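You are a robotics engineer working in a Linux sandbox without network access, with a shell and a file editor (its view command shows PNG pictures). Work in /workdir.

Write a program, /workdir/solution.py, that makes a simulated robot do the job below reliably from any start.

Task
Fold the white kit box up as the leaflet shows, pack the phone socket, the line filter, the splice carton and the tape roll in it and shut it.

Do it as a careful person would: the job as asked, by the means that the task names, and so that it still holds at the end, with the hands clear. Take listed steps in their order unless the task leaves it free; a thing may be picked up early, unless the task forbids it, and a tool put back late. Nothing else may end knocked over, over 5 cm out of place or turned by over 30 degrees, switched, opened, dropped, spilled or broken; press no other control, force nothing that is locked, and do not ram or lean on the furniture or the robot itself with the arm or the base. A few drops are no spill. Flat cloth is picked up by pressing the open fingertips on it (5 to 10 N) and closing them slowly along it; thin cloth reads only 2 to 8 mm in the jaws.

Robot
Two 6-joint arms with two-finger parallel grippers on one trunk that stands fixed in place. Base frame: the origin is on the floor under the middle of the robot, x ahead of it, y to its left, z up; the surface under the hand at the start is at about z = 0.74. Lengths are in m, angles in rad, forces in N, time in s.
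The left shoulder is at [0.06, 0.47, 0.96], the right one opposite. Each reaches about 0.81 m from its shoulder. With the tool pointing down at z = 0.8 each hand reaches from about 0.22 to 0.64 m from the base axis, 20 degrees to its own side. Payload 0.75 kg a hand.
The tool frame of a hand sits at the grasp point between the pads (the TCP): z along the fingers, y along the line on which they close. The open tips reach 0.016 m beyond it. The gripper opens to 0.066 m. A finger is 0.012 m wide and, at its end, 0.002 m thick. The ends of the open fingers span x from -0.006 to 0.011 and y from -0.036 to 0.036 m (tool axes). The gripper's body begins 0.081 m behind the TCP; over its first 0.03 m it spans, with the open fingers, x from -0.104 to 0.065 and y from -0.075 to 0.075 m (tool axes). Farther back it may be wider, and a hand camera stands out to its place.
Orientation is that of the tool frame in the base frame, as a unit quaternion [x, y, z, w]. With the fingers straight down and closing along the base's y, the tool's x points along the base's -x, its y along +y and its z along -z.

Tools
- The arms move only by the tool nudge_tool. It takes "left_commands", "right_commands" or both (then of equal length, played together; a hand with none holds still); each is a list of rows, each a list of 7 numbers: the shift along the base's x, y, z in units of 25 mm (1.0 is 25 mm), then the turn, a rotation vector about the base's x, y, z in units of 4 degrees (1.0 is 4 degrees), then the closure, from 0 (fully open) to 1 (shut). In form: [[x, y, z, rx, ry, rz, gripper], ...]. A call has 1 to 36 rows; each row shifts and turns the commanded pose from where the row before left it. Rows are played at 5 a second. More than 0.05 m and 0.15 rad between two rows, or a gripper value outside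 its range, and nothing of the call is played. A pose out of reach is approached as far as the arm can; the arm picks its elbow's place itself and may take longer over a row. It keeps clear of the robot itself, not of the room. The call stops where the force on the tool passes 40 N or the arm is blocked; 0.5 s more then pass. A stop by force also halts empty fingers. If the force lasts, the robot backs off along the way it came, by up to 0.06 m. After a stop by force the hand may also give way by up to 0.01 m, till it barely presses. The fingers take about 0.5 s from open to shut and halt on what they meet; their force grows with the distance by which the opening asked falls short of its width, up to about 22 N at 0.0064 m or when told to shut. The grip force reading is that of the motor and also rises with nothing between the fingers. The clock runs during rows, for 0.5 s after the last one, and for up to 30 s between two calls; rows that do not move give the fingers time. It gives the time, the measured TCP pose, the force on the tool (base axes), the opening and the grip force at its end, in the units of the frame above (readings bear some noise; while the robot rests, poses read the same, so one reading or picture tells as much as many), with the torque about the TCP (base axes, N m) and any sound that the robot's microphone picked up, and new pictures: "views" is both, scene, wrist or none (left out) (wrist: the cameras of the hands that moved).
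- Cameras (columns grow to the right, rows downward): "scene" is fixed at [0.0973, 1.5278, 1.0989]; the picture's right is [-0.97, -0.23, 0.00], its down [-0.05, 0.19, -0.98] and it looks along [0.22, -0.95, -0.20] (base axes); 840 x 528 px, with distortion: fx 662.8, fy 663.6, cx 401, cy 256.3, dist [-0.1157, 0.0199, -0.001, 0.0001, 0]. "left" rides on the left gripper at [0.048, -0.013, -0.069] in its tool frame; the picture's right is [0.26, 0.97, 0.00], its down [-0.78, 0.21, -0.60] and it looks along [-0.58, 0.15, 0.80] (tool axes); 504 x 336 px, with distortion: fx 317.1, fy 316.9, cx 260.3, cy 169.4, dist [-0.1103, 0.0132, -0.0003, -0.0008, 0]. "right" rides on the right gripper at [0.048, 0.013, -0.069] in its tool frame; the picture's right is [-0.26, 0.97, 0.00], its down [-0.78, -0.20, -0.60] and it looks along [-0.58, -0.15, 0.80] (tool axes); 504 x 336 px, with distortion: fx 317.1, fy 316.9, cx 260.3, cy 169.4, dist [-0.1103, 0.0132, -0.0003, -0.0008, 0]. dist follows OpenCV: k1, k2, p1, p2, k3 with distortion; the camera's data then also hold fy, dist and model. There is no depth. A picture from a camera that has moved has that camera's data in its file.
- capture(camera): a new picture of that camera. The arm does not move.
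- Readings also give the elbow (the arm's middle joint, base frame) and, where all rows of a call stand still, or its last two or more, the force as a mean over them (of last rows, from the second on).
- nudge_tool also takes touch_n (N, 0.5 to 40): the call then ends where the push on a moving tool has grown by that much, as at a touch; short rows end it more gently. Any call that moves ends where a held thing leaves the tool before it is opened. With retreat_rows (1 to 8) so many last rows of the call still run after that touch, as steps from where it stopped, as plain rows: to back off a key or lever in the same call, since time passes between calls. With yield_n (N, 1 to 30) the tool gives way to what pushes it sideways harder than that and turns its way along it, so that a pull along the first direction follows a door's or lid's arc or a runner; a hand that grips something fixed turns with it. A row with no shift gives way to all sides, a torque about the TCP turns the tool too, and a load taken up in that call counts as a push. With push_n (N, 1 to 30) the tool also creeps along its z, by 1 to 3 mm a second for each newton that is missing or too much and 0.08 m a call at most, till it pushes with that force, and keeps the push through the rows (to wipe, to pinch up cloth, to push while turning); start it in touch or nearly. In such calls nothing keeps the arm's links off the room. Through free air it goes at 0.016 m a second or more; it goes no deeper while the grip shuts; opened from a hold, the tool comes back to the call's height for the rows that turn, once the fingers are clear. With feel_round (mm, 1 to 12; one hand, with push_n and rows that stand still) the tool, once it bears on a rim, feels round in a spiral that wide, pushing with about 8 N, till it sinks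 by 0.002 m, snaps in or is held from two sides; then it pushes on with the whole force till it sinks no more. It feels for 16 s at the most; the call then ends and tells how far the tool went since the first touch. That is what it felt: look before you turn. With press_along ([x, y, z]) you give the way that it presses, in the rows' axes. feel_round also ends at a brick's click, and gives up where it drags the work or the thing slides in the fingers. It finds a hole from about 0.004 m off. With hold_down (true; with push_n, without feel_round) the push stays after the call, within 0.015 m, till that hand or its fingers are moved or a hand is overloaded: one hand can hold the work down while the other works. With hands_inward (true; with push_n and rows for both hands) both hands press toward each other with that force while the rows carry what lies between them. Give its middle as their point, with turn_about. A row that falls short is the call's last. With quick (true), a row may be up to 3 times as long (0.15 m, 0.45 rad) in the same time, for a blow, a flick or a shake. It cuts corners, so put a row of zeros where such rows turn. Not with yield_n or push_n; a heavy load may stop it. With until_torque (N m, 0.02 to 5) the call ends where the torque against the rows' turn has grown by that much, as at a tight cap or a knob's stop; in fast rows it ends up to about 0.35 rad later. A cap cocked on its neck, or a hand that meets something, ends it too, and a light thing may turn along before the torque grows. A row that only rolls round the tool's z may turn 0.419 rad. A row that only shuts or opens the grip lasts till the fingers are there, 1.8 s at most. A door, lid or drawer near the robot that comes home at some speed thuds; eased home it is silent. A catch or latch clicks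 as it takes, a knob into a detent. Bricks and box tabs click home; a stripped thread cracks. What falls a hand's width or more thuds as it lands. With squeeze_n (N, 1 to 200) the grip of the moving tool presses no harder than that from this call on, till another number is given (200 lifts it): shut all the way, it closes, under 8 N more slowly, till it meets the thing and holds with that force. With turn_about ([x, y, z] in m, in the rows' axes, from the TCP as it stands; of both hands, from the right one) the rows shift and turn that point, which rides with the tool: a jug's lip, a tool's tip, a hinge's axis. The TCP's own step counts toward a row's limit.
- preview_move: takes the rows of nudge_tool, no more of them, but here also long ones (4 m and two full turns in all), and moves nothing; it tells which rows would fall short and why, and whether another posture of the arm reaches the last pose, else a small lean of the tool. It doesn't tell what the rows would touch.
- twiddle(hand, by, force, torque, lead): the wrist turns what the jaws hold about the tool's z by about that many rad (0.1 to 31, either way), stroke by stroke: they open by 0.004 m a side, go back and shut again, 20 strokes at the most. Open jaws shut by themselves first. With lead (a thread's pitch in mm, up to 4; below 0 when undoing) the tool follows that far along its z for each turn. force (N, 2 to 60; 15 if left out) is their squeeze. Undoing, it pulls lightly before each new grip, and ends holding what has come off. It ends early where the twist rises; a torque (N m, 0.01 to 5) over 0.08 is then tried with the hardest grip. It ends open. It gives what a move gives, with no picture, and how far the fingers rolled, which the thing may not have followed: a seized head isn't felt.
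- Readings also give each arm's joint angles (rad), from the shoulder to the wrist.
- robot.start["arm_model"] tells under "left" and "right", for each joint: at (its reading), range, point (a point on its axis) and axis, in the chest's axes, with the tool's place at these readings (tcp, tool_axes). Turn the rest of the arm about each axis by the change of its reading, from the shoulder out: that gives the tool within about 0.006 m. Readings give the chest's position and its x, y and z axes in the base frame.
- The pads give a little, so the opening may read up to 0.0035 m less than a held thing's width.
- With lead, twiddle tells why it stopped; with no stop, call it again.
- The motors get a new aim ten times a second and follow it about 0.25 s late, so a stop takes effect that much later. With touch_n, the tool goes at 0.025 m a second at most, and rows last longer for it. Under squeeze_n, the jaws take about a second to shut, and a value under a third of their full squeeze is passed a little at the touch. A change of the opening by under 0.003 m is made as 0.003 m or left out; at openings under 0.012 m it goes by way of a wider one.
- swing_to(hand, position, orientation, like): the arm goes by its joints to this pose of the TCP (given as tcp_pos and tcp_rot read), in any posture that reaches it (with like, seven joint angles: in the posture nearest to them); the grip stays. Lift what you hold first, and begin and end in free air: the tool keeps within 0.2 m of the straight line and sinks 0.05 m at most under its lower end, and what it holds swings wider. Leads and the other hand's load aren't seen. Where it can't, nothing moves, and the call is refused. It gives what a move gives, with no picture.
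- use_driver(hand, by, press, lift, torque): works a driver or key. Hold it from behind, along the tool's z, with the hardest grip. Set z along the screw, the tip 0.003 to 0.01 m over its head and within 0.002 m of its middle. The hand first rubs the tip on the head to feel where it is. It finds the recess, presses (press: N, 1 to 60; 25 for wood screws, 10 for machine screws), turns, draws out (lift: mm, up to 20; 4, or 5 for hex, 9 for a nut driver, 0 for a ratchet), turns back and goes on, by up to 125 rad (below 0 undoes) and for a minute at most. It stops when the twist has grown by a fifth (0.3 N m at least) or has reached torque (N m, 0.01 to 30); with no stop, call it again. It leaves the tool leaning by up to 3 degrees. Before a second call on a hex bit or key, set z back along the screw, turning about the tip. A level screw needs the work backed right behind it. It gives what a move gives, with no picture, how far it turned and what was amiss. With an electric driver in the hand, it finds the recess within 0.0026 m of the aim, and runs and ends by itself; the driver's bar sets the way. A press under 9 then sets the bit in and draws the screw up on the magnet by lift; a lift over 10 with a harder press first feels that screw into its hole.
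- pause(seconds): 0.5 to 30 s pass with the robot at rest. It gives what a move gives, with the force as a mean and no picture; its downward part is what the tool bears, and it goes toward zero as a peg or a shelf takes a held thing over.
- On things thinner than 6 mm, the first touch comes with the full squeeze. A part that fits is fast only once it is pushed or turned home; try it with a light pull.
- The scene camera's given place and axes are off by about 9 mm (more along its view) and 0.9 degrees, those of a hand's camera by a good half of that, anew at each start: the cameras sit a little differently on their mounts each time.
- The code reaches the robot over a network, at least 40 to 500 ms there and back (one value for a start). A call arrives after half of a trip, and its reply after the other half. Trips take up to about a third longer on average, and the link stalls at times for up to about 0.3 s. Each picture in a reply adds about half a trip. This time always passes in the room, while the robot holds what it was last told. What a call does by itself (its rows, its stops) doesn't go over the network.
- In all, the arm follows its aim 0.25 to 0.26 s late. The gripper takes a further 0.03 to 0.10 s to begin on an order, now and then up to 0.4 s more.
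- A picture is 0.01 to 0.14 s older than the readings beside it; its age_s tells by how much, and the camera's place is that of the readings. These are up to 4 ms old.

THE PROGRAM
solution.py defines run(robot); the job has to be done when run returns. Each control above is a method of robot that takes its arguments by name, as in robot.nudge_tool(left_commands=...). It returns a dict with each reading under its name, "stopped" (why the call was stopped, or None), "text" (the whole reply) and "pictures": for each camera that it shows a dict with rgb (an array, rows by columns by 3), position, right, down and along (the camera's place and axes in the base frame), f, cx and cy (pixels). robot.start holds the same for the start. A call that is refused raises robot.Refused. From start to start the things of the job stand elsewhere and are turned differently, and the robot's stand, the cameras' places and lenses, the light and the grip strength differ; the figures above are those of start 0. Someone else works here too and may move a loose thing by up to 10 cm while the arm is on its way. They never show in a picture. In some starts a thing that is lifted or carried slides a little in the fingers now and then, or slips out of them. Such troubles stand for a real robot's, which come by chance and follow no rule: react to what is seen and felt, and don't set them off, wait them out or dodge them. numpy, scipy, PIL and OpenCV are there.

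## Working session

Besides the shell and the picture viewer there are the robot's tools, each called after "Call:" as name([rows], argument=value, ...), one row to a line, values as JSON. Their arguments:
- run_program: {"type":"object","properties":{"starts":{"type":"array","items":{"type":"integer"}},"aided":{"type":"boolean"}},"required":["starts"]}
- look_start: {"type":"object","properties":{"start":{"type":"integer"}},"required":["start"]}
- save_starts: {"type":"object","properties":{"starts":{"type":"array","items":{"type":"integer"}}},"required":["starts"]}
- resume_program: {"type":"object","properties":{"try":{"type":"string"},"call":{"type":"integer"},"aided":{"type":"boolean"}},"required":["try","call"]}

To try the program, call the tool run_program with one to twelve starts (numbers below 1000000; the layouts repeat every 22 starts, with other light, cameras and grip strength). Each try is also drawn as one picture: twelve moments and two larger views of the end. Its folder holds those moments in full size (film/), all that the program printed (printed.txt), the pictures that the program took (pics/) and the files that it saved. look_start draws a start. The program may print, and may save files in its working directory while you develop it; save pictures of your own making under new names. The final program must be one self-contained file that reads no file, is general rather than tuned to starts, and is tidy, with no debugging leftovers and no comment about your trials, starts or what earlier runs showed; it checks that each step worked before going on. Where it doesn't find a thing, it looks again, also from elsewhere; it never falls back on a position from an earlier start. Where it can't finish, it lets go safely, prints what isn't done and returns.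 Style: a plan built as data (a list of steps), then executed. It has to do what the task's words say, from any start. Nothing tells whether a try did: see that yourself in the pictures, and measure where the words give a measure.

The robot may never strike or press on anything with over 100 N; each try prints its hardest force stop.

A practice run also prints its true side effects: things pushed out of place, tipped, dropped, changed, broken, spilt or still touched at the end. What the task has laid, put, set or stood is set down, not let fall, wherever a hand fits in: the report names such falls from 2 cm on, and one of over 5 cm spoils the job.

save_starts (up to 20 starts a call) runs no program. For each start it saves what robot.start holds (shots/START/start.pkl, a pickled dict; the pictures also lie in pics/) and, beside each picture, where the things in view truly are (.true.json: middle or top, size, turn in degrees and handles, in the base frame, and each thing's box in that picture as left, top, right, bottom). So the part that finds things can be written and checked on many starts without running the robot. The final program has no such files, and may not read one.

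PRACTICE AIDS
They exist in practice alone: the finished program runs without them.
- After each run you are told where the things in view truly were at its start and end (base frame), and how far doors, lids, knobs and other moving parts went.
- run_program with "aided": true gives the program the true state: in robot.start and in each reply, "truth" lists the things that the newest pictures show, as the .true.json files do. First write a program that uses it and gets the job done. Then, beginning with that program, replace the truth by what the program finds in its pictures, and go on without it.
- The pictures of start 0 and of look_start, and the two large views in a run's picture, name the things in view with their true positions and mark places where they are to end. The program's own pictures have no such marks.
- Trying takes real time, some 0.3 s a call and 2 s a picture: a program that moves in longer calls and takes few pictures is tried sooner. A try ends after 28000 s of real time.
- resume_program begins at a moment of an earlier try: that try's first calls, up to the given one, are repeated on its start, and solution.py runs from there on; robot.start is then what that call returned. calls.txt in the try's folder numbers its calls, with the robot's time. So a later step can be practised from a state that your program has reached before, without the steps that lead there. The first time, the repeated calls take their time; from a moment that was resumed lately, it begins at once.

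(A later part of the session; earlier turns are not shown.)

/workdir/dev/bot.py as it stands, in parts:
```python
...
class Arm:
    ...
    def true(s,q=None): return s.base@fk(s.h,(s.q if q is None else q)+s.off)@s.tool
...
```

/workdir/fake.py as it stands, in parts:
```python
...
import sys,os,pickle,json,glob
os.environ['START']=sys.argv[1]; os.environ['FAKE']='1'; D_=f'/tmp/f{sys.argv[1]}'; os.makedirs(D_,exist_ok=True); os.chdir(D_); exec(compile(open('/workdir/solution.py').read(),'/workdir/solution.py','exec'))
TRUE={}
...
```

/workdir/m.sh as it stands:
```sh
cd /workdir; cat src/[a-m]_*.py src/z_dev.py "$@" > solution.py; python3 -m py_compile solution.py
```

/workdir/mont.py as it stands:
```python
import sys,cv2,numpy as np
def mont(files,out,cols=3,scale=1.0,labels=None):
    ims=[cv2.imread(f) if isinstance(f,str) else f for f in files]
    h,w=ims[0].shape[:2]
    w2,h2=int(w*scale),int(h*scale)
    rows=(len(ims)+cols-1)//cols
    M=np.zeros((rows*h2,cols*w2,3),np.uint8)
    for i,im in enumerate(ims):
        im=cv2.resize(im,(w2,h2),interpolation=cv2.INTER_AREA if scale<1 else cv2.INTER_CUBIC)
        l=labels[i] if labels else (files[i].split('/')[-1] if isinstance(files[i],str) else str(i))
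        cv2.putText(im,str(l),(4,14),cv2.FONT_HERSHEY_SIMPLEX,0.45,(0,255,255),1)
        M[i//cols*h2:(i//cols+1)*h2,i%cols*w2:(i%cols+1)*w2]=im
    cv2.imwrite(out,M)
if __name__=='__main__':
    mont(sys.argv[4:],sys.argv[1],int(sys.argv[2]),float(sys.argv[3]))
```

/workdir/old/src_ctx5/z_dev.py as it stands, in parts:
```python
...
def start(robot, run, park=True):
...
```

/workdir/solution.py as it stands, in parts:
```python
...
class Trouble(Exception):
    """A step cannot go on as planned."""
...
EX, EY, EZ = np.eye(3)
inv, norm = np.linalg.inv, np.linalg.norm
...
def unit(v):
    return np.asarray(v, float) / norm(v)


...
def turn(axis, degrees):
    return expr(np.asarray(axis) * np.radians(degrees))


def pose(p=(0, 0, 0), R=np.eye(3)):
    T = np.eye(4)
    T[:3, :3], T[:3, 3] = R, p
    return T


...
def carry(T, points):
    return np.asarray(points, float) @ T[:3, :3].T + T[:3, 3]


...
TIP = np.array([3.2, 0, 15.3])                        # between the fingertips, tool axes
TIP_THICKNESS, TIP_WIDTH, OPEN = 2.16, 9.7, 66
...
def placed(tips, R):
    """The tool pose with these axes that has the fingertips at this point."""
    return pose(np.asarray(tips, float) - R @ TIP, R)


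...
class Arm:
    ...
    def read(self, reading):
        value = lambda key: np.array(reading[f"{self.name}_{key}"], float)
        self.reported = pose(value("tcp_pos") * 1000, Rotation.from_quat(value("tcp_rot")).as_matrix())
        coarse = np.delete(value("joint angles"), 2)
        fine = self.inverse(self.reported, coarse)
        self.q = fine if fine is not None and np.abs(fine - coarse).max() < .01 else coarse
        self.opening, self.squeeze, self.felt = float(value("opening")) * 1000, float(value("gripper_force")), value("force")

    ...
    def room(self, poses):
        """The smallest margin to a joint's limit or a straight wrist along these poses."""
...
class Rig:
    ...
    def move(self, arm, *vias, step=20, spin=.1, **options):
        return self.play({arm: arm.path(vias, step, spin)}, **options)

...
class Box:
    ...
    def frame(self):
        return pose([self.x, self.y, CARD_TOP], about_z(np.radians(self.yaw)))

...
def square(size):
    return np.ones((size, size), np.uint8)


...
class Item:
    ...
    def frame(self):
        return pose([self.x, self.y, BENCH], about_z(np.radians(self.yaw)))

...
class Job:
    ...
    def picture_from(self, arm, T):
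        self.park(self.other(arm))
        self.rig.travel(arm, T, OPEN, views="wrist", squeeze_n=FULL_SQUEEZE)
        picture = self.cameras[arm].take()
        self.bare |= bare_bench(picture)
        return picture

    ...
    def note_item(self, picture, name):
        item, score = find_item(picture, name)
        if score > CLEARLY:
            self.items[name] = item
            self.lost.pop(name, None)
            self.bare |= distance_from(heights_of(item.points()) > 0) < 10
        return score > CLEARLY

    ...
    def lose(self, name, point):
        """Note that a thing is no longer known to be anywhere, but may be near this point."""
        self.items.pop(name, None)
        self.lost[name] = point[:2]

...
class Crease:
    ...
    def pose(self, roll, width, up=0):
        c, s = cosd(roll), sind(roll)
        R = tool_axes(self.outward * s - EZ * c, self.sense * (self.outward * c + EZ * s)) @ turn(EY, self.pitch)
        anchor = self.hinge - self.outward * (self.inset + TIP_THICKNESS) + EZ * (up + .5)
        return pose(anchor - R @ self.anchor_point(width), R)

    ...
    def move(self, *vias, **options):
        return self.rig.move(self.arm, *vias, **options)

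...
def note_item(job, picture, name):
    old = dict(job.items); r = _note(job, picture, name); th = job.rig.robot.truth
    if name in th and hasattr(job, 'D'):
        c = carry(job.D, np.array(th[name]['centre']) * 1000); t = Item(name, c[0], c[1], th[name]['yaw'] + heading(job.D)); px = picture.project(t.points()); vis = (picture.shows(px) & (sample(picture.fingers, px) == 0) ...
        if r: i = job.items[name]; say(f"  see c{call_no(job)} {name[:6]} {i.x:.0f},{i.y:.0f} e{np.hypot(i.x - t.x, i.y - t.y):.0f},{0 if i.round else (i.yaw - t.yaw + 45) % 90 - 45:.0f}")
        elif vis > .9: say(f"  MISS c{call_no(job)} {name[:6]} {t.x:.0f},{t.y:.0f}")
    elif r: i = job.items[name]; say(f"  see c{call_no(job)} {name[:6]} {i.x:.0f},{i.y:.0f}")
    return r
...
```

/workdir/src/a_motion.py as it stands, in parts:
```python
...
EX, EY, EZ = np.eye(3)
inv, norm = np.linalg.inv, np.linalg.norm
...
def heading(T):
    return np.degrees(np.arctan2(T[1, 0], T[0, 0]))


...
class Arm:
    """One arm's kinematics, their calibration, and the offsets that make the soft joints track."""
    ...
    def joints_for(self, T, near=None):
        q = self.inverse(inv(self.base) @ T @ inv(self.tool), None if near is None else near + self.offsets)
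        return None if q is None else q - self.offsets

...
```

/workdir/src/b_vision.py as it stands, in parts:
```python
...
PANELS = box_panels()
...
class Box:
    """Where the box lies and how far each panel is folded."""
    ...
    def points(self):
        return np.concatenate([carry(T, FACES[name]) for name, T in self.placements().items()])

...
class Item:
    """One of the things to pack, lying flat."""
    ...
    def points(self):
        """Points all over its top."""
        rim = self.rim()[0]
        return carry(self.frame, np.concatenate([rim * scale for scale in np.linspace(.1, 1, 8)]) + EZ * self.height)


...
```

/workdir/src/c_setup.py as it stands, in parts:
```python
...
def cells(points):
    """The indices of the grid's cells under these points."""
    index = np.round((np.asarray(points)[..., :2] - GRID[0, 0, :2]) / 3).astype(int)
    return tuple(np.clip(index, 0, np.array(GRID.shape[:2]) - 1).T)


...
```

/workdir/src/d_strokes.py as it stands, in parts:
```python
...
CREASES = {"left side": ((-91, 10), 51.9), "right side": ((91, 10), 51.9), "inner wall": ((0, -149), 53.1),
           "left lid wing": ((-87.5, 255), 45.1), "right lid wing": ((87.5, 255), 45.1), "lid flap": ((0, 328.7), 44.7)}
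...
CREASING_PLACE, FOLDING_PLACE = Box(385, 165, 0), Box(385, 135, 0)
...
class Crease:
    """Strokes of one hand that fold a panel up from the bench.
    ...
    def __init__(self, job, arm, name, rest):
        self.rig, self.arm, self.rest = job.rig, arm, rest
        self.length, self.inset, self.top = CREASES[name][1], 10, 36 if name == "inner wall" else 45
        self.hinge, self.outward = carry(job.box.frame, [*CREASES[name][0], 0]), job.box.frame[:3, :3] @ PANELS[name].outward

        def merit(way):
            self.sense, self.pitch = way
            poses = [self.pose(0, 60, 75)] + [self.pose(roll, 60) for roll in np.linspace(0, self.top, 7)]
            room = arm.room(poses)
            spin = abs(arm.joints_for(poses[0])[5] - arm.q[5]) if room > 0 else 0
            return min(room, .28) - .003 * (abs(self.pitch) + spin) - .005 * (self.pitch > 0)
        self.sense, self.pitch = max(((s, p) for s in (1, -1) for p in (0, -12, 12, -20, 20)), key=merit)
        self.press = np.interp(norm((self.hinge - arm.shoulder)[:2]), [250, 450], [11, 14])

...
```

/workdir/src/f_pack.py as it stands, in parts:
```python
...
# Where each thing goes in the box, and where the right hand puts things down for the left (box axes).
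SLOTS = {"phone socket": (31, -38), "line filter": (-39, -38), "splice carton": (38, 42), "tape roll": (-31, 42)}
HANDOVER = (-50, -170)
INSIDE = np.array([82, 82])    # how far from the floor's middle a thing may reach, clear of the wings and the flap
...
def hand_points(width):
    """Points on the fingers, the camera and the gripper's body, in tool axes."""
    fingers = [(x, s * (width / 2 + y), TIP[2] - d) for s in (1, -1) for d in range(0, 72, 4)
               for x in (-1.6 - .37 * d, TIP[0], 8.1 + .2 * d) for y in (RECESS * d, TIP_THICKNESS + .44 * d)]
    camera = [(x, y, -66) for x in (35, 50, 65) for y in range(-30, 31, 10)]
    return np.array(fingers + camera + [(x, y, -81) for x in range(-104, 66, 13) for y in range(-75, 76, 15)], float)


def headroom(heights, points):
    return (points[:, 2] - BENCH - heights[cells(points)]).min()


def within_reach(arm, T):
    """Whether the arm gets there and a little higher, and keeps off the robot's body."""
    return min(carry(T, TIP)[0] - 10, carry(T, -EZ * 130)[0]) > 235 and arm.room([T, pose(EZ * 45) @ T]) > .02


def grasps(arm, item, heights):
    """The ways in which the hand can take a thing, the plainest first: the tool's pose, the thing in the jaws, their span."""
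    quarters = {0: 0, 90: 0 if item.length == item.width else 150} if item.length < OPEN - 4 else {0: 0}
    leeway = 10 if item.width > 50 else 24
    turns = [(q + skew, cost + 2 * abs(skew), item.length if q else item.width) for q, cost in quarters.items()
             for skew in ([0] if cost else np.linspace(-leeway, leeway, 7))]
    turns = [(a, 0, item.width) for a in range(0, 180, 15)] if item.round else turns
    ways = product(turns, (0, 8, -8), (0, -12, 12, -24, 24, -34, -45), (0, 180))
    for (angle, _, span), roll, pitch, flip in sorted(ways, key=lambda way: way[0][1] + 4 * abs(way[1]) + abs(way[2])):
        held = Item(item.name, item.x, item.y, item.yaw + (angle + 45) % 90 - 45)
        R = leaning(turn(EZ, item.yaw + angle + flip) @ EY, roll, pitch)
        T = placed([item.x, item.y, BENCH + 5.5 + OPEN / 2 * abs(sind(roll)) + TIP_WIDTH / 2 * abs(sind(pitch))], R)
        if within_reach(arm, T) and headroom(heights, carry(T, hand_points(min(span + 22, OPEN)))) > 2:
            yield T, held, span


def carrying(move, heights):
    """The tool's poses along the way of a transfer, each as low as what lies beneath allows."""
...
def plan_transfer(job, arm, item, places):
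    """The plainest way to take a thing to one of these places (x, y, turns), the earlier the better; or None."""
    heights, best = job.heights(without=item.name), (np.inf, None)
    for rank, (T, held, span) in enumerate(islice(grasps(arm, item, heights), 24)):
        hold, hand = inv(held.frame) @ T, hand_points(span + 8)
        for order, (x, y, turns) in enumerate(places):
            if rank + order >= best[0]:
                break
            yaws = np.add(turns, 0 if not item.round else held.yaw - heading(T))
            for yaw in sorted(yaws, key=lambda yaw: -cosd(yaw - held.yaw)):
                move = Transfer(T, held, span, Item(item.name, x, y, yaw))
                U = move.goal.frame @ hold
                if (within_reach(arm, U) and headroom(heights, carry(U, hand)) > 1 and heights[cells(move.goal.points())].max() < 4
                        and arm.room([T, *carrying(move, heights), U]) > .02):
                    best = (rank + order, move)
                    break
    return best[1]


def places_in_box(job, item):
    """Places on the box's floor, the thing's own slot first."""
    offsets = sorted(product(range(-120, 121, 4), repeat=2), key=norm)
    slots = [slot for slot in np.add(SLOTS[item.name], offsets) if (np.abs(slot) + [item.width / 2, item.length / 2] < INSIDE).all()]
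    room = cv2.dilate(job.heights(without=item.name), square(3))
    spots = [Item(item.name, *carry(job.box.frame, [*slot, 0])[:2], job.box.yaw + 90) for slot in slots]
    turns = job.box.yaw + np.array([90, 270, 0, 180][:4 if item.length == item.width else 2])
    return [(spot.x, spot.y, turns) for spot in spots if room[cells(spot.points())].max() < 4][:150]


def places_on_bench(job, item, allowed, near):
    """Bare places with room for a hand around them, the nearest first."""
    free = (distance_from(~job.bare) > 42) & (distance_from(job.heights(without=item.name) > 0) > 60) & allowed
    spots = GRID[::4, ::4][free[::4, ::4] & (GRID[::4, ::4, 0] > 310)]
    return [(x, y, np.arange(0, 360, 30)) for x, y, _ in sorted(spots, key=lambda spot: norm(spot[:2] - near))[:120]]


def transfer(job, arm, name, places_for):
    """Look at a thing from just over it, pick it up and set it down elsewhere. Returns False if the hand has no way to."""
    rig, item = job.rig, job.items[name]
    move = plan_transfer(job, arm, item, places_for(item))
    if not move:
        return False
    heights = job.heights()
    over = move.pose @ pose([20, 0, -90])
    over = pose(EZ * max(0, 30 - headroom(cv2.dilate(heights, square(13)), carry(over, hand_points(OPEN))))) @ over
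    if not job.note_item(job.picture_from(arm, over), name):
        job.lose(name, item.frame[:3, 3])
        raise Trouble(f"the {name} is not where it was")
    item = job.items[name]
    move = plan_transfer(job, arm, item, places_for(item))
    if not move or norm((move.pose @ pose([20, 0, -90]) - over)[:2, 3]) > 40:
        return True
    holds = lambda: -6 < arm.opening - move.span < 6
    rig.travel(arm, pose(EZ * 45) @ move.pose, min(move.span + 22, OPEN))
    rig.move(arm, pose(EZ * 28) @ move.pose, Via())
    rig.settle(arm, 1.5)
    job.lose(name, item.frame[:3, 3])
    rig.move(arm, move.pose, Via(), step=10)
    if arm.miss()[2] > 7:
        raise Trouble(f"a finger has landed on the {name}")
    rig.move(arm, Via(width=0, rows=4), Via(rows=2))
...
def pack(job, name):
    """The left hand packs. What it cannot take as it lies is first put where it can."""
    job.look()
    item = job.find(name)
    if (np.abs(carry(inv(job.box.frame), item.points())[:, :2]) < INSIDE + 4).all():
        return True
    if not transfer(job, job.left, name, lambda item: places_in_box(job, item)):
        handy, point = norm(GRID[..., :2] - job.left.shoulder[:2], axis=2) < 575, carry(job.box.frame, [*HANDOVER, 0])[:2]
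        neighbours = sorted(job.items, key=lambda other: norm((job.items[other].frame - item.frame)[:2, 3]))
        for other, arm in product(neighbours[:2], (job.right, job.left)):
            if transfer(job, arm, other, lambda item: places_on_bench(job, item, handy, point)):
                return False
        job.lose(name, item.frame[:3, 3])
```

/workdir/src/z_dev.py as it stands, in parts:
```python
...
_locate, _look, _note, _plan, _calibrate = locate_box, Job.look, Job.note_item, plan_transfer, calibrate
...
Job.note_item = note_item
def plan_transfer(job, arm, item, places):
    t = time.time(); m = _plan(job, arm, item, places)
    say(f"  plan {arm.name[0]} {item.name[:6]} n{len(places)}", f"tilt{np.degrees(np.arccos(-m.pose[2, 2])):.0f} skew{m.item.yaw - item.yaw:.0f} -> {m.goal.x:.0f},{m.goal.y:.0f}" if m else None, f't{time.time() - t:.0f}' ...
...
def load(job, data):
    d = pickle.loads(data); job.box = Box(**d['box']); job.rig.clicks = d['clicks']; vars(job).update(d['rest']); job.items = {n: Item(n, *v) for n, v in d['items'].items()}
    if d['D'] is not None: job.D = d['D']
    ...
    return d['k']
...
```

```bash
cd /workdir && python3 - <<'E'
p='src/f_pack.py'; s=open(p).read()
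s=s.replace('HANDOVER = (-50, -170)','HANDOVER = (-70, -160)')
a=s.index('    heights = job.heights()\n    over = move.pose'); b=s.index('        job.lose(name, item.frame[:3, 3])\n        raise Trouble(f"the {name} is not where')
s=s[:a]+'    if not job.note_item(job.picture_from(arm, overlook(job, arm, move.pose)), name):\n'+s[b:]
s=s.replace('''    if not move or norm((move.pose @ pose([20, 0, -90]) - over)[:2, 3]) > 40:
        return True
''','''    if not move:
        return False
''')
s=s.replace('''def transfer(job, arm, name, places_for):''','''def overlook(job, arm, T):
    """A pose just over a grasp from which the camera sees the thing; it leans toward the shoulder as far as it must."""
    heights, axis = cv2.dilate(job.heights(), square(13)), unit(np.cross(EZ, arm.shoulder - T[:3, 3]))
    poses = [placed(carry(T, TIP), turn(axis, lean) @ T[:3, :3]) @ pose([20, 0, -90]) for lean in (0, 8, 16, 24)]
    poses = [pose(EZ * max(0, 30 - headroom(heights, carry(U, hand_points(OPEN))))) @ U for U in poses]
    return next((U for U in poses if arm.room([U]) > .04), poses[-1])


def transfer(job, arm, name, places_for):''')
open(p,'w').write(s)
E
sh m.sh; cp solution.py /tmp/sol.py; sed -i "s#open('/workdir/solution.py').read()#open(os.environ.get('SOL','/workdir/solution.py')).read()#" fake.py
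cat > fall.sh <<'E'
cp /workdir/solution.py /tmp/sol.py; export SOL=/tmp/sol.py OMP_NUM_THREADS=1 OPENBLAS_NUM_THREADS=1
echo ${@:-$(seq 0 21)} | tr ' ' '\n' | xargs -P 2 -I{} sh -c 'python3 /workdir/fake.py {} > /tmp/fake{}.txt 2>&1'
E
time sh fall.sh; for i in $(seq 0 21); do echo "== $i $(grep -c 'plan' /tmp/fake$i.txt) $(tail -2 /tmp/fake$i.txt | head -1)"; grep 'TROUBLE\|~\|doubt\|Not done\|Error' /tmp/fake$i.txt | sed 's/c[0-9]* //' | uniq -c | head -6 | cut -c1-140; done
```

```text
== 0 36 real 41 sim 1394.9999999999993 |
      1 Not done: tape roll packed; lid shut
      1   TROUBLE the left hand does not reach [526. -77. 762.]
     13   TROUBLE the left hand does not reach [ 359. -163.  763.]
== 1 47 real 28 sim 1171.5999999999974 |
      1 Not done: tape roll packed; lid shut
== 2 42 real 32 sim 1220.200000000002 |
      1 Not done: splice carton packed; tape roll packed; lid shut
     12   TROUBLE the right hand does not reach [ 603. -187.  762.]
== 3 0 real 6 sim 366.6 |
      1 Not done: left side up; bench looked over; way clear for the blank; blank in the middle; right hand calibrated; things looked for; r
     12   TROUBLE the left hand does not reach [390.  23. 775.]
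== 4 45 real 25 sim 1134.9999999999993 |
      1 Not done: tape roll packed; lid shut
== 5 51 real 40 sim 1340.0000000000002 |
      1 Not done: tape roll packed; lid shut
     12   TROUBLE the right hand does not reach [643. -85. 763.]
== 6 21 real 27 sim 1119.0 |
== 7 0 real 7 sim 318.8 |
      1 Not done: left side up; bench looked over; way clear for the blank; blank in the middle; right hand calibrated; things looked for; r
      1   TROUBLE the left hand does not reach [456. 251. 762.]
      1   TROUBLE the left hand does not reach [452. 246. 764.]
      1   TROUBLE the left hand does not reach [456. 251. 762.]
      1   TROUBLE the left hand does not reach [452. 246. 764.]
      2   TROUBLE the left hand does not reach [456. 251. 762.]
== 8 51 real 30 sim 1265.599999999997 |
      1 Not done: tape roll packed; lid shut
      1   TROUBLE the left hand does not reach [526. -77. 762.]
      1   TROUBLE the left hand does not reach [ 359. -163.  763.]
== 9 24 real 35 sim 1215.4000000000012 |
      1 Not done: phone socket packed; line filter packed; splice carton packed; tape roll packed; lid shut
     12   TROUBLE the left hand does not reach [ 317. -174.  763.]
== 10 21 real 27 sim 1146.1999999999996 |
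== 11 48 real 27 sim 1170.1999999999978 |
      1 Not done: tape roll packed; lid shut
== 12 17 real 26 sim 1098.9999999999998 |
== 13 50 real 35 sim 1192.0000000000016 |
      1 Not done: tape roll packed; lid shut
      1   TROUBLE the left hand does not reach [526. -77. 762.]
== 14 20 real 25 sim 1125.2000000000003 |
== 15 0 real 6 sim 345.8000000000001 |
      1 Not done: left side up; bench looked over; way clear for the blank; blank in the middle; right hand calibrated; things looked for; r
     12   TROUBLE the left hand does not reach [382.  86. 775.]
== 16 45 real 36 sim 1164.3999999999976 |
      1 Not done: tape roll packed; lid shut
== 17 38 real 34 sim 1197.4000000000008 |
      1 Not done: line filter packed; splice carton packed; tape roll packed; lid shut
     12   TROUBLE the right hand does not reach [ 650. -176.  763.]
== 18 49 real 27 sim 1179.800000000002 |
      1 Not done: tape roll packed; lid shut
== 19 28 real 34 sim 1265.8000000000006 |
      1 Not done: phone socket packed; line filter packed; splice carton packed; tape roll packed; lid shut
      1    ~ ['picture_from', 'transfer'] left n19 maxstep 0.06 min q4 0.85 near 199
     12   TROUBLE the left hand does not reach [ 289. -123.  762.]
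== 20 51 real 33 sim 1285.4000000000005 |
      1 Not done: tape roll packed; lid shut
     12   TROUBLE the right hand does not reach [ 578. -119.  762.]
== 21 0 real 6 sim 348.2000000000001 |
      1 Not done: left side up; bench looked over; way clear for the blank; blank in the middle; right hand calibrated; things looked for; r
     12   TROUBLE the left hand does not reach [353.  54. 775.]
real	5m13.524s
user	9m48.276s
sys	0m4.987s
```

```bash
cd /workdir && grep -A14 '# 22' /tmp/fake1.txt | cut -c1-80 | head -40; grep -A12 '# 25' /tmp/fake1.txt | cut -c1-80;  grep -A8 '# 25' /tmp/fake4.txt | cut -c1-80; for i in 3 7 15 21; do tail -3 /tmp/f$i/trace.txt | cut -c1-150; grep -h -A3 '"white kit box"' shots/$i/pics/000_scene.true.json | head -0; done; python3 - <<'E'
import json
for s in range(22):
    t=json.load(open(f'/workdir/shots/{s}/pics/000_scene.true.json')); t=t['things'] if isinstance(t,dict) else t
    b=[x for x in t if x['name']=='white kit box'][0]; print(s,[round(v*1000) for v in b['centre'][:2]],b['yaw'],end=' | ')
E
```

```text
# 22 phone socket packed c310 t915
  plan l phone  n150 tilt46 skew0 -> 412,97
  plan l phone  n150 tilt46 skew0 -> 412,97
# 23 line filter packed c318 t938
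  plan l line f n150 tilt0 skew0 -> 350,133
  plan l line f n150 tilt0 skew0 -> 350,133
# 24 splice carton packed c328 t968
  plan l splice n44 tilt14 skew0 -> 423,177
  plan l splice n44 tilt14 skew0 -> 423,177
# 25 tape roll packed c336 t993
  plan l tape r n0 None
  plan r tape r n120 tilt0 skew0 -> 326,-24
  plan r tape r n120 tilt0 skew0 -> 326,-24
  plan l tape r n0 None
  plan r tape r n120 tilt0 skew0 -> 326,-24
# 25 tape roll packed c336 t993
  plan l tape r n0 None
  plan r tape r n120 tilt0 skew0 -> 326,-24
  plan r tape r n120 tilt0 skew0 -> 326,-24
  plan l tape r n0 None
  plan r tape r n120 tilt0 skew0 -> 326,-24
  plan r tape r n120 tilt0 skew0 -> 326,-24
  plan l tape r n0 None
  plan r tape r n120 tilt0 skew0 -> 326,-24
  plan r tape r n120 tilt0 skew0 -> 326,-24
  plan l tape r n0 None
  plan r tape r n120 tilt0 skew0 -> 326,-24
  plan r tape r n120 tilt0 skew0 -> 326,-24
# 25 tape roll packed c326 t948
  plan l tape r n0 None
  plan r tape r n120 tilt12 skew0 -> 314,-24
  plan r tape r n120 tilt12 skew0 -> 314,-24
  plan l tape r n0 None
  plan r tape r n120 tilt0 skew0 -> 314,-24
  plan r tape r n120 tilt0 skew0 -> 314,-24
  plan l tape r n0 None
  plan r tape r n120 tilt0 skew0 -> 314,-24
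c128 t361 withdraw:1000 reach:1781 l[-113,29,67]e[0,0,0] w66.0/66 g22 F2 |  
c129 t362 withdraw:1000 reach:1781 l[-113,29,127]e[0,0,0] w66.0/66 g22 F2 |  
c130 t367 park:987 withdraw:1003 l[-146,397,258]e[0,0,0] w66.0/66 g22 F2 |  
c119 t314 withdraw:1000 reach:1781 l[-75,10,72]e[0,0,0] w50.4/50 g22 F1 |  
c120 t315 withdraw:1000 reach:1781 l[-75,10,132]e[0,0,0] w50.4/50 g22 F1 |  
c121 t319 park:987 withdraw:1003 l[-253,117,258]e[0,0,0] w50.4/50 g22 F1 |  
c128 t341 withdraw:1000 reach:1781 l[-113,29,67]e[0,0,0] w66.0/66 g22 F1 |  
c129 t342 withdraw:1000 reach:1781 l[-113,29,127]e[0,0,0] w66.0/66 g22 F1 |  
c130 t346 park:987 withdraw:1003 l[-260,290,258]e[0,0,0] w66.0/66 g22 F1 |  
c128 t343 withdraw:1000 reach:1781 l[-113,29,67]e[0,0,0] w66.0/66 g22 F1 |  
c129 t345 withdraw:1000 reach:1781 l[-113,29,127]e[0,0,0] w66.0/66 g22 F1 |  
c130 t348 park:987 withdraw:1003 l[-236,332,258]e[0,0,0] w66.0/66 g22 F1 |  
0 [441, 353] 50.0 | 1 [350, 159] 11.0 | 2 [411, 174] 37.0 | 3 [480, 17] 5.0 | 4 [393, 123] 7.0 | 5 [453, 145] 34.0 | 6 [453, 129] 18.0 | 7 [514, 222] -15.0 | 8 [468, 290] -3.0 | 9 [454, 86] 3.0 | 10 [467, 276] -24.0 | 11 [419, 178] 7.0 | 12 [486, 170] 23.0 | 13 [472, 229] 21.0 | 14 [421, 92] 6.0 | 15 [464, 47] -17.0 | 16 [352, 80] 5.0 | 17 [370, 104] -16.0 | 18 [473, 211] 17.0 | 19 [472, 221] -17.0 | 20 [377, 114] 20.0 | 21 [435, 16] -16.0 | 
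```

```bash
cd /workdir && cat > an33.py <<'E'
exec(open('ds.py').read())
import json
class J: pass
for s in (3,15,21,7,14,9):
    d=pickle.load(open(f'shots/{s}/start.pkl','rb')); t=json.load(open(f'/workdir/shots/{s}/pics/000_scene.true.json')); t=t['things'] if isinstance(t,dict) else t
    b=[x for x in t if x['name']=='white kit box'][0]; j=J(); j.rig=None; j.box=Box(b['centre'][0]*1000,b['centre'][1]*1000,b['yaw']); a=Arm('left',d)
    c=Crease(j,a,'left side',0); print(s,c.sense,c.pitch)
    for c.sense in(1,-1):
      for c.pitch in (0,-12,12,-20,20,-30,30):
        out=[]
        for c.inset in (10,22,44):
            poses=[c.pose(0,60,75)]+[c.pose(r,60) for r in np.linspace(0,45,12)]; q=None; Q=[]
            for T in poses:
                q=a.joints_for(T,q)
                if q is None: break
                Q.append(q)
            if q is None: out.append('   -   '); continue
            Q=np.array(Q); out.append(f'{a.room(poses):.2f} q2 {Q[:,2].min():.2f} q3 {Q[:,3].min():.1f},{Q[:,3].max():.1f} q4 {np.abs(Q[:,4]).min():.2f} q5 {Q[:,5].min():.1f},{Q[:,5].max():.1f}')
        if out[0][0]!=' ' and a.room(poses)>-.2: print('  ',c.sense,c.pitch,out[0],'|',out[2])
E
python3 an33.py
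```

```text
3 1 20
   1 30 0.13 q2 1.01 q3 0.6,0.9 q4 0.45 q5 1.9,2.2 | 0.01 q2 0.76 q3 0.5,0.9 q4 0.52 q5 1.9,2.3
   -1 -30 0.12 q2 0.96 q3 0.5,0.9 q4 0.46 q5 -1.2,-0.9 | -0.01 q2 0.69 q3 0.5,0.9 q4 0.53 q5 -1.2,-0.9
15 1 20
   1 30 0.07 q2 0.88 q3 0.7,0.8 q4 0.68 q5 1.3,2.0 | -0.16 q2 0.40 q3 0.7,0.8 q4 0.75 q5 1.4,2.1
21 1 20
   1 30 0.11 q2 0.95 q3 0.7,0.8 q4 0.61 q5 1.4,2.0 | -0.07 q2 0.58 q3 0.7,0.8 q4 0.69 q5 1.5,2.1
   -1 -30 0.09 q2 0.91 q3 0.7,0.8 q4 0.62 q5 -1.7,-1.1 | -0.11 q2 0.50 q3 0.6,0.8 q4 0.69 q5 -1.6,-1.0
7 1 0
   1 0 0.13 q2 0.93 q3 0.0,0.1 q4 0.72 q5 1.7,1.8 | -0.08 q2 0.50 q3 0.0,0.2 q4 0.80 q5 1.7,1.8
   1 -12 0.10 q2 0.86 q3 -0.3,-0.0 q4 0.83 q5 1.7,2.1 | -0.20 q2 0.26 q3 -0.3,-0.0 q4 0.90 q5 1.7,2.1
   1 12 0.16 q2 1.01 q3 0.3,0.3 q4 0.68 q5 1.5,1.7 | -0.01 q2 0.65 q3 0.3,0.3 q4 0.76 q5 1.5,1.8
   1 20 0.18 q2 1.07 q3 0.4,0.6 q4 0.70 q5 1.2,1.7 | 0.03 q2 0.76 q3 0.4,0.5 q4 0.77 q5 1.3,1.8
   1 30 0.20 q2 1.16 q3 0.5,0.8 q4 0.78 q5 1.0,1.7 | 0.07 q2 0.88 q3 0.5,0.7 q4 0.84 q5 1.0,1.7
   -1 0 0.13 q2 0.92 q3 0.0,0.2 q4 0.72 q5 -1.4,-1.3 | -0.09 q2 0.47 q3 0.0,0.2 q4 0.80 q5 -1.4,-1.3
   -1 -12 0.16 q2 0.99 q3 0.3,0.3 q4 0.68 q5 -1.6,-1.4 | -0.02 q2 0.63 q3 0.3,0.3 q4 0.76 q5 -1.6,-1.3
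   -1 -20 0.18 q2 1.06 q3 0.4,0.6 q4 0.70 q5 -1.9,-1.4 | 0.03 q2 0.73 q3 0.4,0.5 q4 0.77 q5 -1.8,-1.3
   -1 -30 0.20 q2 1.14 q3 0.5,0.8 q4 0.78 q5 -2.2,-1.5 | 0.07 q2 0.86 q3 0.5,0.7 q4 0.84 q5 -2.1,-1.4
14 -1 -12
   1 0 0.21 q2 1.08 q3 0.0,0.5 q4 0.83 q5 2.3,2.7 | 0.11 q2 0.88 q3 0.0,0.5 q4 0.87 q5 2.3,2.6
   1 -12 0.08 q2 0.83 q3 -0.1,0.4 q4 1.11 q5 2.3,2.8 | -0.07 q2 0.52 q3 -0.1,0.4 q4 1.15 q5 2.3,2.7
   1 12 0.30 q2 1.30 q3 0.2,0.7 q4 0.56 q5 2.1,2.5 | 0.22 q2 1.13 q3 0.2,0.7 q4 0.61 q5 2.2,2.4
   1 20 0.30 q2 1.44 q3 0.3,0.8 q4 0.40 q5 2.0,2.3 | 0.28 q2 1.28 q3 0.3,0.8 q4 0.46 q5 2.0,2.3
   1 30 0.21 q2 1.59 q3 0.8,1.2 q4 0.31 q5 1.4,1.9 | 0.27 q2 1.45 q3 0.7,1.1 q4 0.37 q5 1.5,1.9
   -1 0 0.19 q2 1.05 q3 0.0,0.6 q4 0.84 q5 -0.9,-0.5 | 0.09 q2 0.84 q3 0.0,0.5 q4 0.88 q5 -0.9,-0.5
   -1 -12 0.29 q2 1.26 q3 0.1,0.7 q4 0.57 q5 -1.0,-0.6 | 0.21 q2 1.09 q3 0.2,0.7 q4 0.62 q5 -1.0,-0.7
   -1 12 0.06 q2 0.78 q3 -0.1,0.4 q4 1.12 q5 -0.8,-0.4 | -0.12 q2 0.42 q3 -0.1,0.4 q4 1.16 q5 -0.8,-0.4
   -1 -20 0.31 q2 1.41 q3 0.3,0.8 q4 0.41 q5 -1.1,-0.8 | 0.27 q2 1.25 q3 0.3,0.8 q4 0.47 q5 -1.1,-0.9
   -1 -30 0.21 q2 1.57 q3 0.7,1.2 q4 0.31 q5 -1.7,-1.2 | 0.27 q2 1.43 q3 0.7,1.0 q4 0.37 q5 -1.6,-1.2
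9 1 20
   1 0 0.07 q2 0.80 q3 0.0,0.5 q4 0.88 q5 2.3,2.6 | -0.14 q2 0.37 q3 0.0,0.5 q4 0.93 q5 2.3,2.5
   1 12 0.19 q2 1.06 q3 0.2,0.6 q4 0.63 q5 2.1,2.4 | 0.08 q2 0.82 q3 0.2,0.6 q4 0.69 q5 2.1,2.3
   1 20 0.25 q2 1.22 q3 0.4,0.8 q4 0.48 q5 2.0,2.2 | 0.16 q2 1.02 q3 0.4,0.7 q4 0.55 q5 2.0,2.2
   1 30 0.30 q2 1.40 q3 0.7,1.0 q4 0.40 q5 1.5,1.9 | 0.23 q2 1.22 q3 0.7,0.9 q4 0.46 q5 1.5,2.0
   -1 -12 0.17 q2 1.02 q3 0.2,0.7 q4 0.64 q5 -1.0,-0.7 | 0.05 q2 0.77 q3 0.2,0.6 q4 0.70 q5 -1.0,-0.8
   -1 -20 0.24 q2 1.19 q3 0.4,0.8 q4 0.49 q5 -1.1,-0.9 | 0.14 q2 0.98 q3 0.4,0.7 q4 0.56 q5 -1.1,-1.0
   -1 -30 0.30 q2 1.37 q3 0.7,1.0 q4 0.40 q5 -1.6,-1.2 | 0.22 q2 1.19 q3 0.7,0.9 q4 0.47 q5 -1.6,-1.1
```

```bash
cd /workdir && python3 - <<'E'
p='src/d_strokes.py'; s=open(p).read()
a=s.index('        self.length, self.inset, self.top'); b=s.index('        self.press = ')
s=s[:a]+'''        point, self.length = CREASES[name]
        self.inset, self.top = np.interp(rest, [30, 60], [24, 44]), 36 if name == "inner wall" else 45
        self.outward = job.box.frame[:3, :3] @ PANELS[name].outward

        def merit(way):
            self.sense, self.pitch, shift = way
            self.hinge = carry(job.box.frame, np.r_[point, 0] + EY * shift)
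            poses = [self.pose(0, 60, 75)] + [self.pose(roll, 50) for roll in np.linspace(0, self.top, 7)]
            room = arm.room(poses)
            spin = abs(arm.joints_for(poses[0])[5] - arm.q[5]) if room > 0 else 0
            return min(room, .28) - .003 * (abs(self.pitch) + spin) - .005 * (self.pitch > 0) - .0006 * shift
        merit(max(product((1, -1), (0, -12, 12, -20, 20, -28), (0, 30, 60) if name == "left side" else (0,)), key=merit))
'''+s[b:]
open(p,'w').write(s)
p='src/f_pack.py'; s=open(p).read()
s=s.replace('pose(EZ * 45) @ T]) > .02','pose(EZ * 45) @ T]) > .045').replace('*carrying(move, heights), U]) > .02','*carrying(move, heights), U]) > .045')
open(p,'w').write(s)
E
cat > an33.py <<'E'
exec(open('ds.py').read())
import json
class J: pass
for s in range(22):
    d=pickle.load(open(f'shots/{s}/start.pkl','rb')); t=json.load(open(f'/workdir/shots/{s}/pics/000_scene.true.json')); t=t['things'] if isinstance(t,dict) else t
    b=[x for x in t if x['name']=='white kit box'][0]; j=J(); j.rig=None; j.box=Box(b['centre'][0]*1000,b['centre'][1]*1000,b['yaw']); a=Arm('left',d); o=[]
    for rest in (0,50):
        c=Crease(j,a,'left side',rest); o.append(f"{c.sense} {c.pitch} y{carry(inv(j.box.frame),c.hinge)[1]:.0f} room {a.room([c.pose(0,60,75)]+[c.pose(r,50) for r in np.linspace(0,45,12)]):.2f}")
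    print(s,o)
j.box=CREASING_PLACE
for n in CREASES:
    o=[]
    for rest in (0,65):
        c=Crease(j,a,n,rest); o.append(f"{c.sense} {c.pitch} y{carry(inv(j.box.frame),c.hinge)[1]:.0f} room {a.room([c.pose(0,60,75)]+[c.pose(r,50) for r in np.linspace(0,45,12)]):.2f}")
    print(n,o)
E
python3 an33.py
```

```text
0 ['-1 0 y10 room 0.52', '-1 0 y10 room 0.50']
1 ['-1 0 y10 room 0.44', '-1 0 y10 room 0.42']
2 ['-1 0 y10 room 0.41', '-1 0 y10 room 0.40']
3 ['-1 -28 y70 room 0.18', '-1 -28 y70 room 0.15']
4 ['-1 0 y10 room 0.28', '1 0 y10 room 0.27']
5 ['-1 0 y40 room 0.34', '-1 0 y40 room 0.32']
6 ['1 0 y40 room 0.27', '-1 0 y70 room 0.30']
7 ['1 0 y40 room 0.07', '1 20 y10 room 0.04']
8 ['1 0 y10 room 0.32', '1 0 y10 room 0.29']
9 ['-1 -20 y70 room 0.29', '1 20 y70 room 0.27']
10 ['1 0 y10 room 0.29', '1 0 y10 room 0.24']
11 ['1 0 y10 room 0.33', '1 0 y10 room 0.30']
12 ['-1 0 y70 room 0.32', '-1 0 y70 room 0.29']
13 ['-1 0 y10 room 0.29', '1 0 y10 room 0.27']
14 ['1 0 y70 room 0.29', '1 0 y70 room 0.26']
15 ['-1 -28 y70 room 0.03', '-1 -28 y70 room -0.05']
16 ['-1 0 y10 room 0.28', '1 0 y10 room 0.27']
17 ['1 0 y40 room 0.29', '1 0 y70 room 0.29']
18 ['1 0 y10 room 0.27', '1 0 y40 room 0.29']
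19 ['1 0 y10 room 0.20', '1 0 y40 room 0.17']
20 ['-1 0 y10 room 0.34', '-1 0 y10 room 0.32']
21 ['-1 -28 y70 room 0.09', '-1 -28 y70 room 0.03']
left side ['1 0 y10 room 0.37', '1 0 y10 room 0.32']
right side ['1 0 y10 room 0.38', '1 0 y10 room 0.38']
inner wall ['-1 0 y-149 room 0.22', '-1 0 y-149 room 0.29']
left lid wing ['1 0 y255 room 0.28', '1 0 y255 room 0.31']
right lid wing ['-1 20 y255 room 0.28', '-1 20 y255 room 0.28']
lid flap ['1 0 y329 room 0.45', '1 0 y329 room 0.45']
```

```bash
cd /workdir && python3 - <<'E'
p='src/d_strokes.py'; s=open(p).read()
s=s.replace('''        self.inset, self.top = np.interp(rest, [30, 60], [24, 44]), 36 if name == "inner wall" else 45
''','''        self.inset = np.interp(rest, [30, 60], [24, 44])
''')
s=s.replace("self.sense, self.pitch, shift = way","self.sense, self.pitch, self.top, shift = way")
s=s.replace("- .005 * (self.pitch > 0) - .0006 * shift","- .005 * (self.pitch > 0) - .0004 * shift + .024 * self.top")
s=s.replace('''        merit(max(product((1, -1), (0, -12, 12, -20, 20, -28), (0, 30, 60) if name == "left side" else (0,)), key=merit))''','''        tops, shifts = (36,) if name == "inner wall" else (45, 39), (0, 30, 60) if name == "left side" else (0,)
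        merit(max(product((1, -1), (0, -12, 12, -20, 20, -28), tops, shifts), key=merit))''')
s=s.replace("return min(room, .28) - .003 * (abs(self.pitch) + spin)","return min(room, .28) + 4 * min(room, .08) - .003 * (abs(self.pitch) + spin)")
open(p,'w').write(s)

p='src/f_pack.py'; s=open(p).read()
s=s.replace('{"phone socket": (31, -38), "line filter": (-39, -38), "splice carton": (38, 42), "tape roll": (-31, 42)}','{"phone socket": (26, -48), "line filter": (-45, -31), "splice carton": (42, 27), "tape roll": (-36, 31)}')
s=s.replace('(x, y, -66) for x in (35, 50, 65)','(x, y, -60) for x in (35, 50, 65)').replace('[(x, y, -81) for x in','[(x, y, -75) for x in')
s=s.replace('"""Points on the fingers, the camera and the gripper\'s body, in tool axes."""','"""Points on the fingers and just ahead of the camera and the gripper\'s body, in tool axes."""')
a=s.index('def places_in_box'); b=s.index('def places_on_bench')
s=s[:a]+'''def places_in_box(job, item):
    """Free places on the box's floor round the thing's own slot; the more attempts have failed, the more."""
    offsets = sorted(product(range(-120, 121, 3), repeat=2), key=norm)
    slots = [slot for slot in np.add(SLOTS[item.name], offsets) if (np.abs(slot) + [item.length / 2, item.width / 2] < INSIDE).all()]
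    room = cv2.dilate(job.heights(without=item.name), square(3))
    spots = (Item(item.name, *carry(job.box.frame, [*slot, 0])[:2], job.box.yaw) for slot in slots)
    turns = job.box.yaw + np.arange(0, 360, 15 if item.round else 90 if item.length == item.width else 180)
    free = ((spot.x, spot.y, turns) for spot in spots if room[cells(spot.points())].max() < 4)
    return list(islice(free, 21 * 3 ** (job.attempt // 3)))


'''+s[b:]
s=s.replace('def grasps(arm, item, heights):','def grasps(arm, item, heights, tilt):')
s=s.replace('(0, -12, 12, -24, 24, -34, -45), (0, 180))','[pitch for pitch in (0, -12, 12, -24, 24, -34, -45) if abs(pitch) <= tilt], (0, 180))')
s=s.replace('def plan_transfer(job, arm, item, places):','def plan_transfer(job, arm, item, places, tilt):').replace('grasps(arm, item, heights), 24','grasps(arm, item, heights, tilt), 24')
s=s.replace('def transfer(job, arm, name, places_for):','def transfer(job, arm, name, places_for, tilt=45):').replace('places_for(item))','places_for(item), tilt)')
s=s.replace('lambda item: places_in_box(job, item)):','lambda item: places_in_box(job, item), 24):')
s=s.replace('''            yaws = np.add(turns, 0 if not item.round else held.yaw - heading(T))
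            for yaw in sorted(yaws, key''','''            for yaw in sorted(turns, key''')
s=s.replace("item.yaw + (angle + 45) % 90 - 45)","item.yaw + (angle if item.round else (angle + 45) % 90 - 45))")
s=s.replace("if rank + order >= best[0]:","if 3 * rank + order >= best[0]:").replace("best = (rank + order, move)","best = (3 * rank + order, move)")
open(p,'w').write(s)
p='src/z_dev.py'; s=open(p).read()
s=s.replace('def plan_transfer(job, arm, item, places):\n    t = time.time(); m = _plan(job, arm, item, places)','def plan_transfer(job, arm, item, places, tilt):\n    t = time.time(); m = _plan(job, arm, item, places, tilt)')
open(p,'w').write(s)
E
sed -i 's/for r in np.linspace(0,45,12)/for r in np.linspace(0,c.top,12)/g; s/{c.sense} {c.pitch} y/{c.sense} {c.pitch} top{c.top} y/g' an33.py; python3 an33.py; sh m.sh; (sh fall.sh > /dev/null 2>&1 &)
```

```text
0 ['-1 0 top45 y10 room 0.52', '-1 0 top45 y10 room 0.50']
1 ['-1 0 top45 y10 room 0.44', '-1 0 top45 y10 room 0.42']
2 ['-1 0 top45 y10 room 0.41', '-1 0 top45 y10 room 0.40']
3 ['-1 -28 top45 y70 room 0.18', '-1 -28 top45 y70 room 0.15']
4 ['-1 0 top45 y10 room 0.28', '-1 0 top45 y40 room 0.32']
5 ['-1 0 top45 y40 room 0.34', '-1 0 top45 y40 room 0.32']
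6 ['-1 0 top45 y70 room 0.32', '-1 0 top45 y70 room 0.30']
7 ['1 0 top45 y70 room 0.08', '1 0 top39 y70 room 0.13']
8 ['1 0 top45 y10 room 0.32', '1 0 top45 y10 room 0.29']
9 ['-1 -20 top45 y70 room 0.29', '1 20 top45 y70 room 0.27']
10 ['1 0 top45 y10 room 0.29', '1 0 top45 y10 room 0.24']
11 ['1 0 top45 y10 room 0.33', '1 0 top45 y10 room 0.30']
12 ['-1 0 top45 y70 room 0.32', '-1 0 top45 y70 room 0.29']
13 ['-1 0 top45 y10 room 0.29', '1 0 top45 y10 room 0.27']
14 ['1 0 top45 y70 room 0.29', '1 0 top45 y70 room 0.26']
15 ['-1 -28 top39 y70 room 0.14', '-1 -28 top39 y70 room 0.08']
16 ['-1 0 top45 y10 room 0.28', '-1 0 top45 y40 room 0.32']
17 ['1 0 top45 y40 room 0.29', '1 0 top45 y70 room 0.29']
18 ['1 0 top45 y40 room 0.32', '1 0 top45 y40 room 0.29']
19 ['1 0 top45 y40 room 0.22', '1 0 top45 y70 room 0.18']
20 ['-1 0 top45 y10 room 0.34', '-1 0 top45 y10 room 0.32']
21 ['-1 -28 top45 y70 room 0.09', '-1 -28 top39 y70 room 0.13']
left side ['1 0 top45 y10 room 0.37', '1 0 top45 y10 room 0.32']
right side ['1 0 top45 y10 room 0.38', '1 0 top45 y10 room 0.38']
inner wall ['-1 0 top36 y-149 room 0.22', '-1 0 top36 y-149 room 0.29']
left lid wing ['1 0 top45 y255 room 0.28', '1 0 top45 y255 room 0.31']
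right lid wing ['-1 20 top45 y255 room 0.28', '-1 20 top45 y255 room 0.28']
lid flap ['1 0 top45 y329 room 0.45', '1 0 top45 y329 room 0.45']
```

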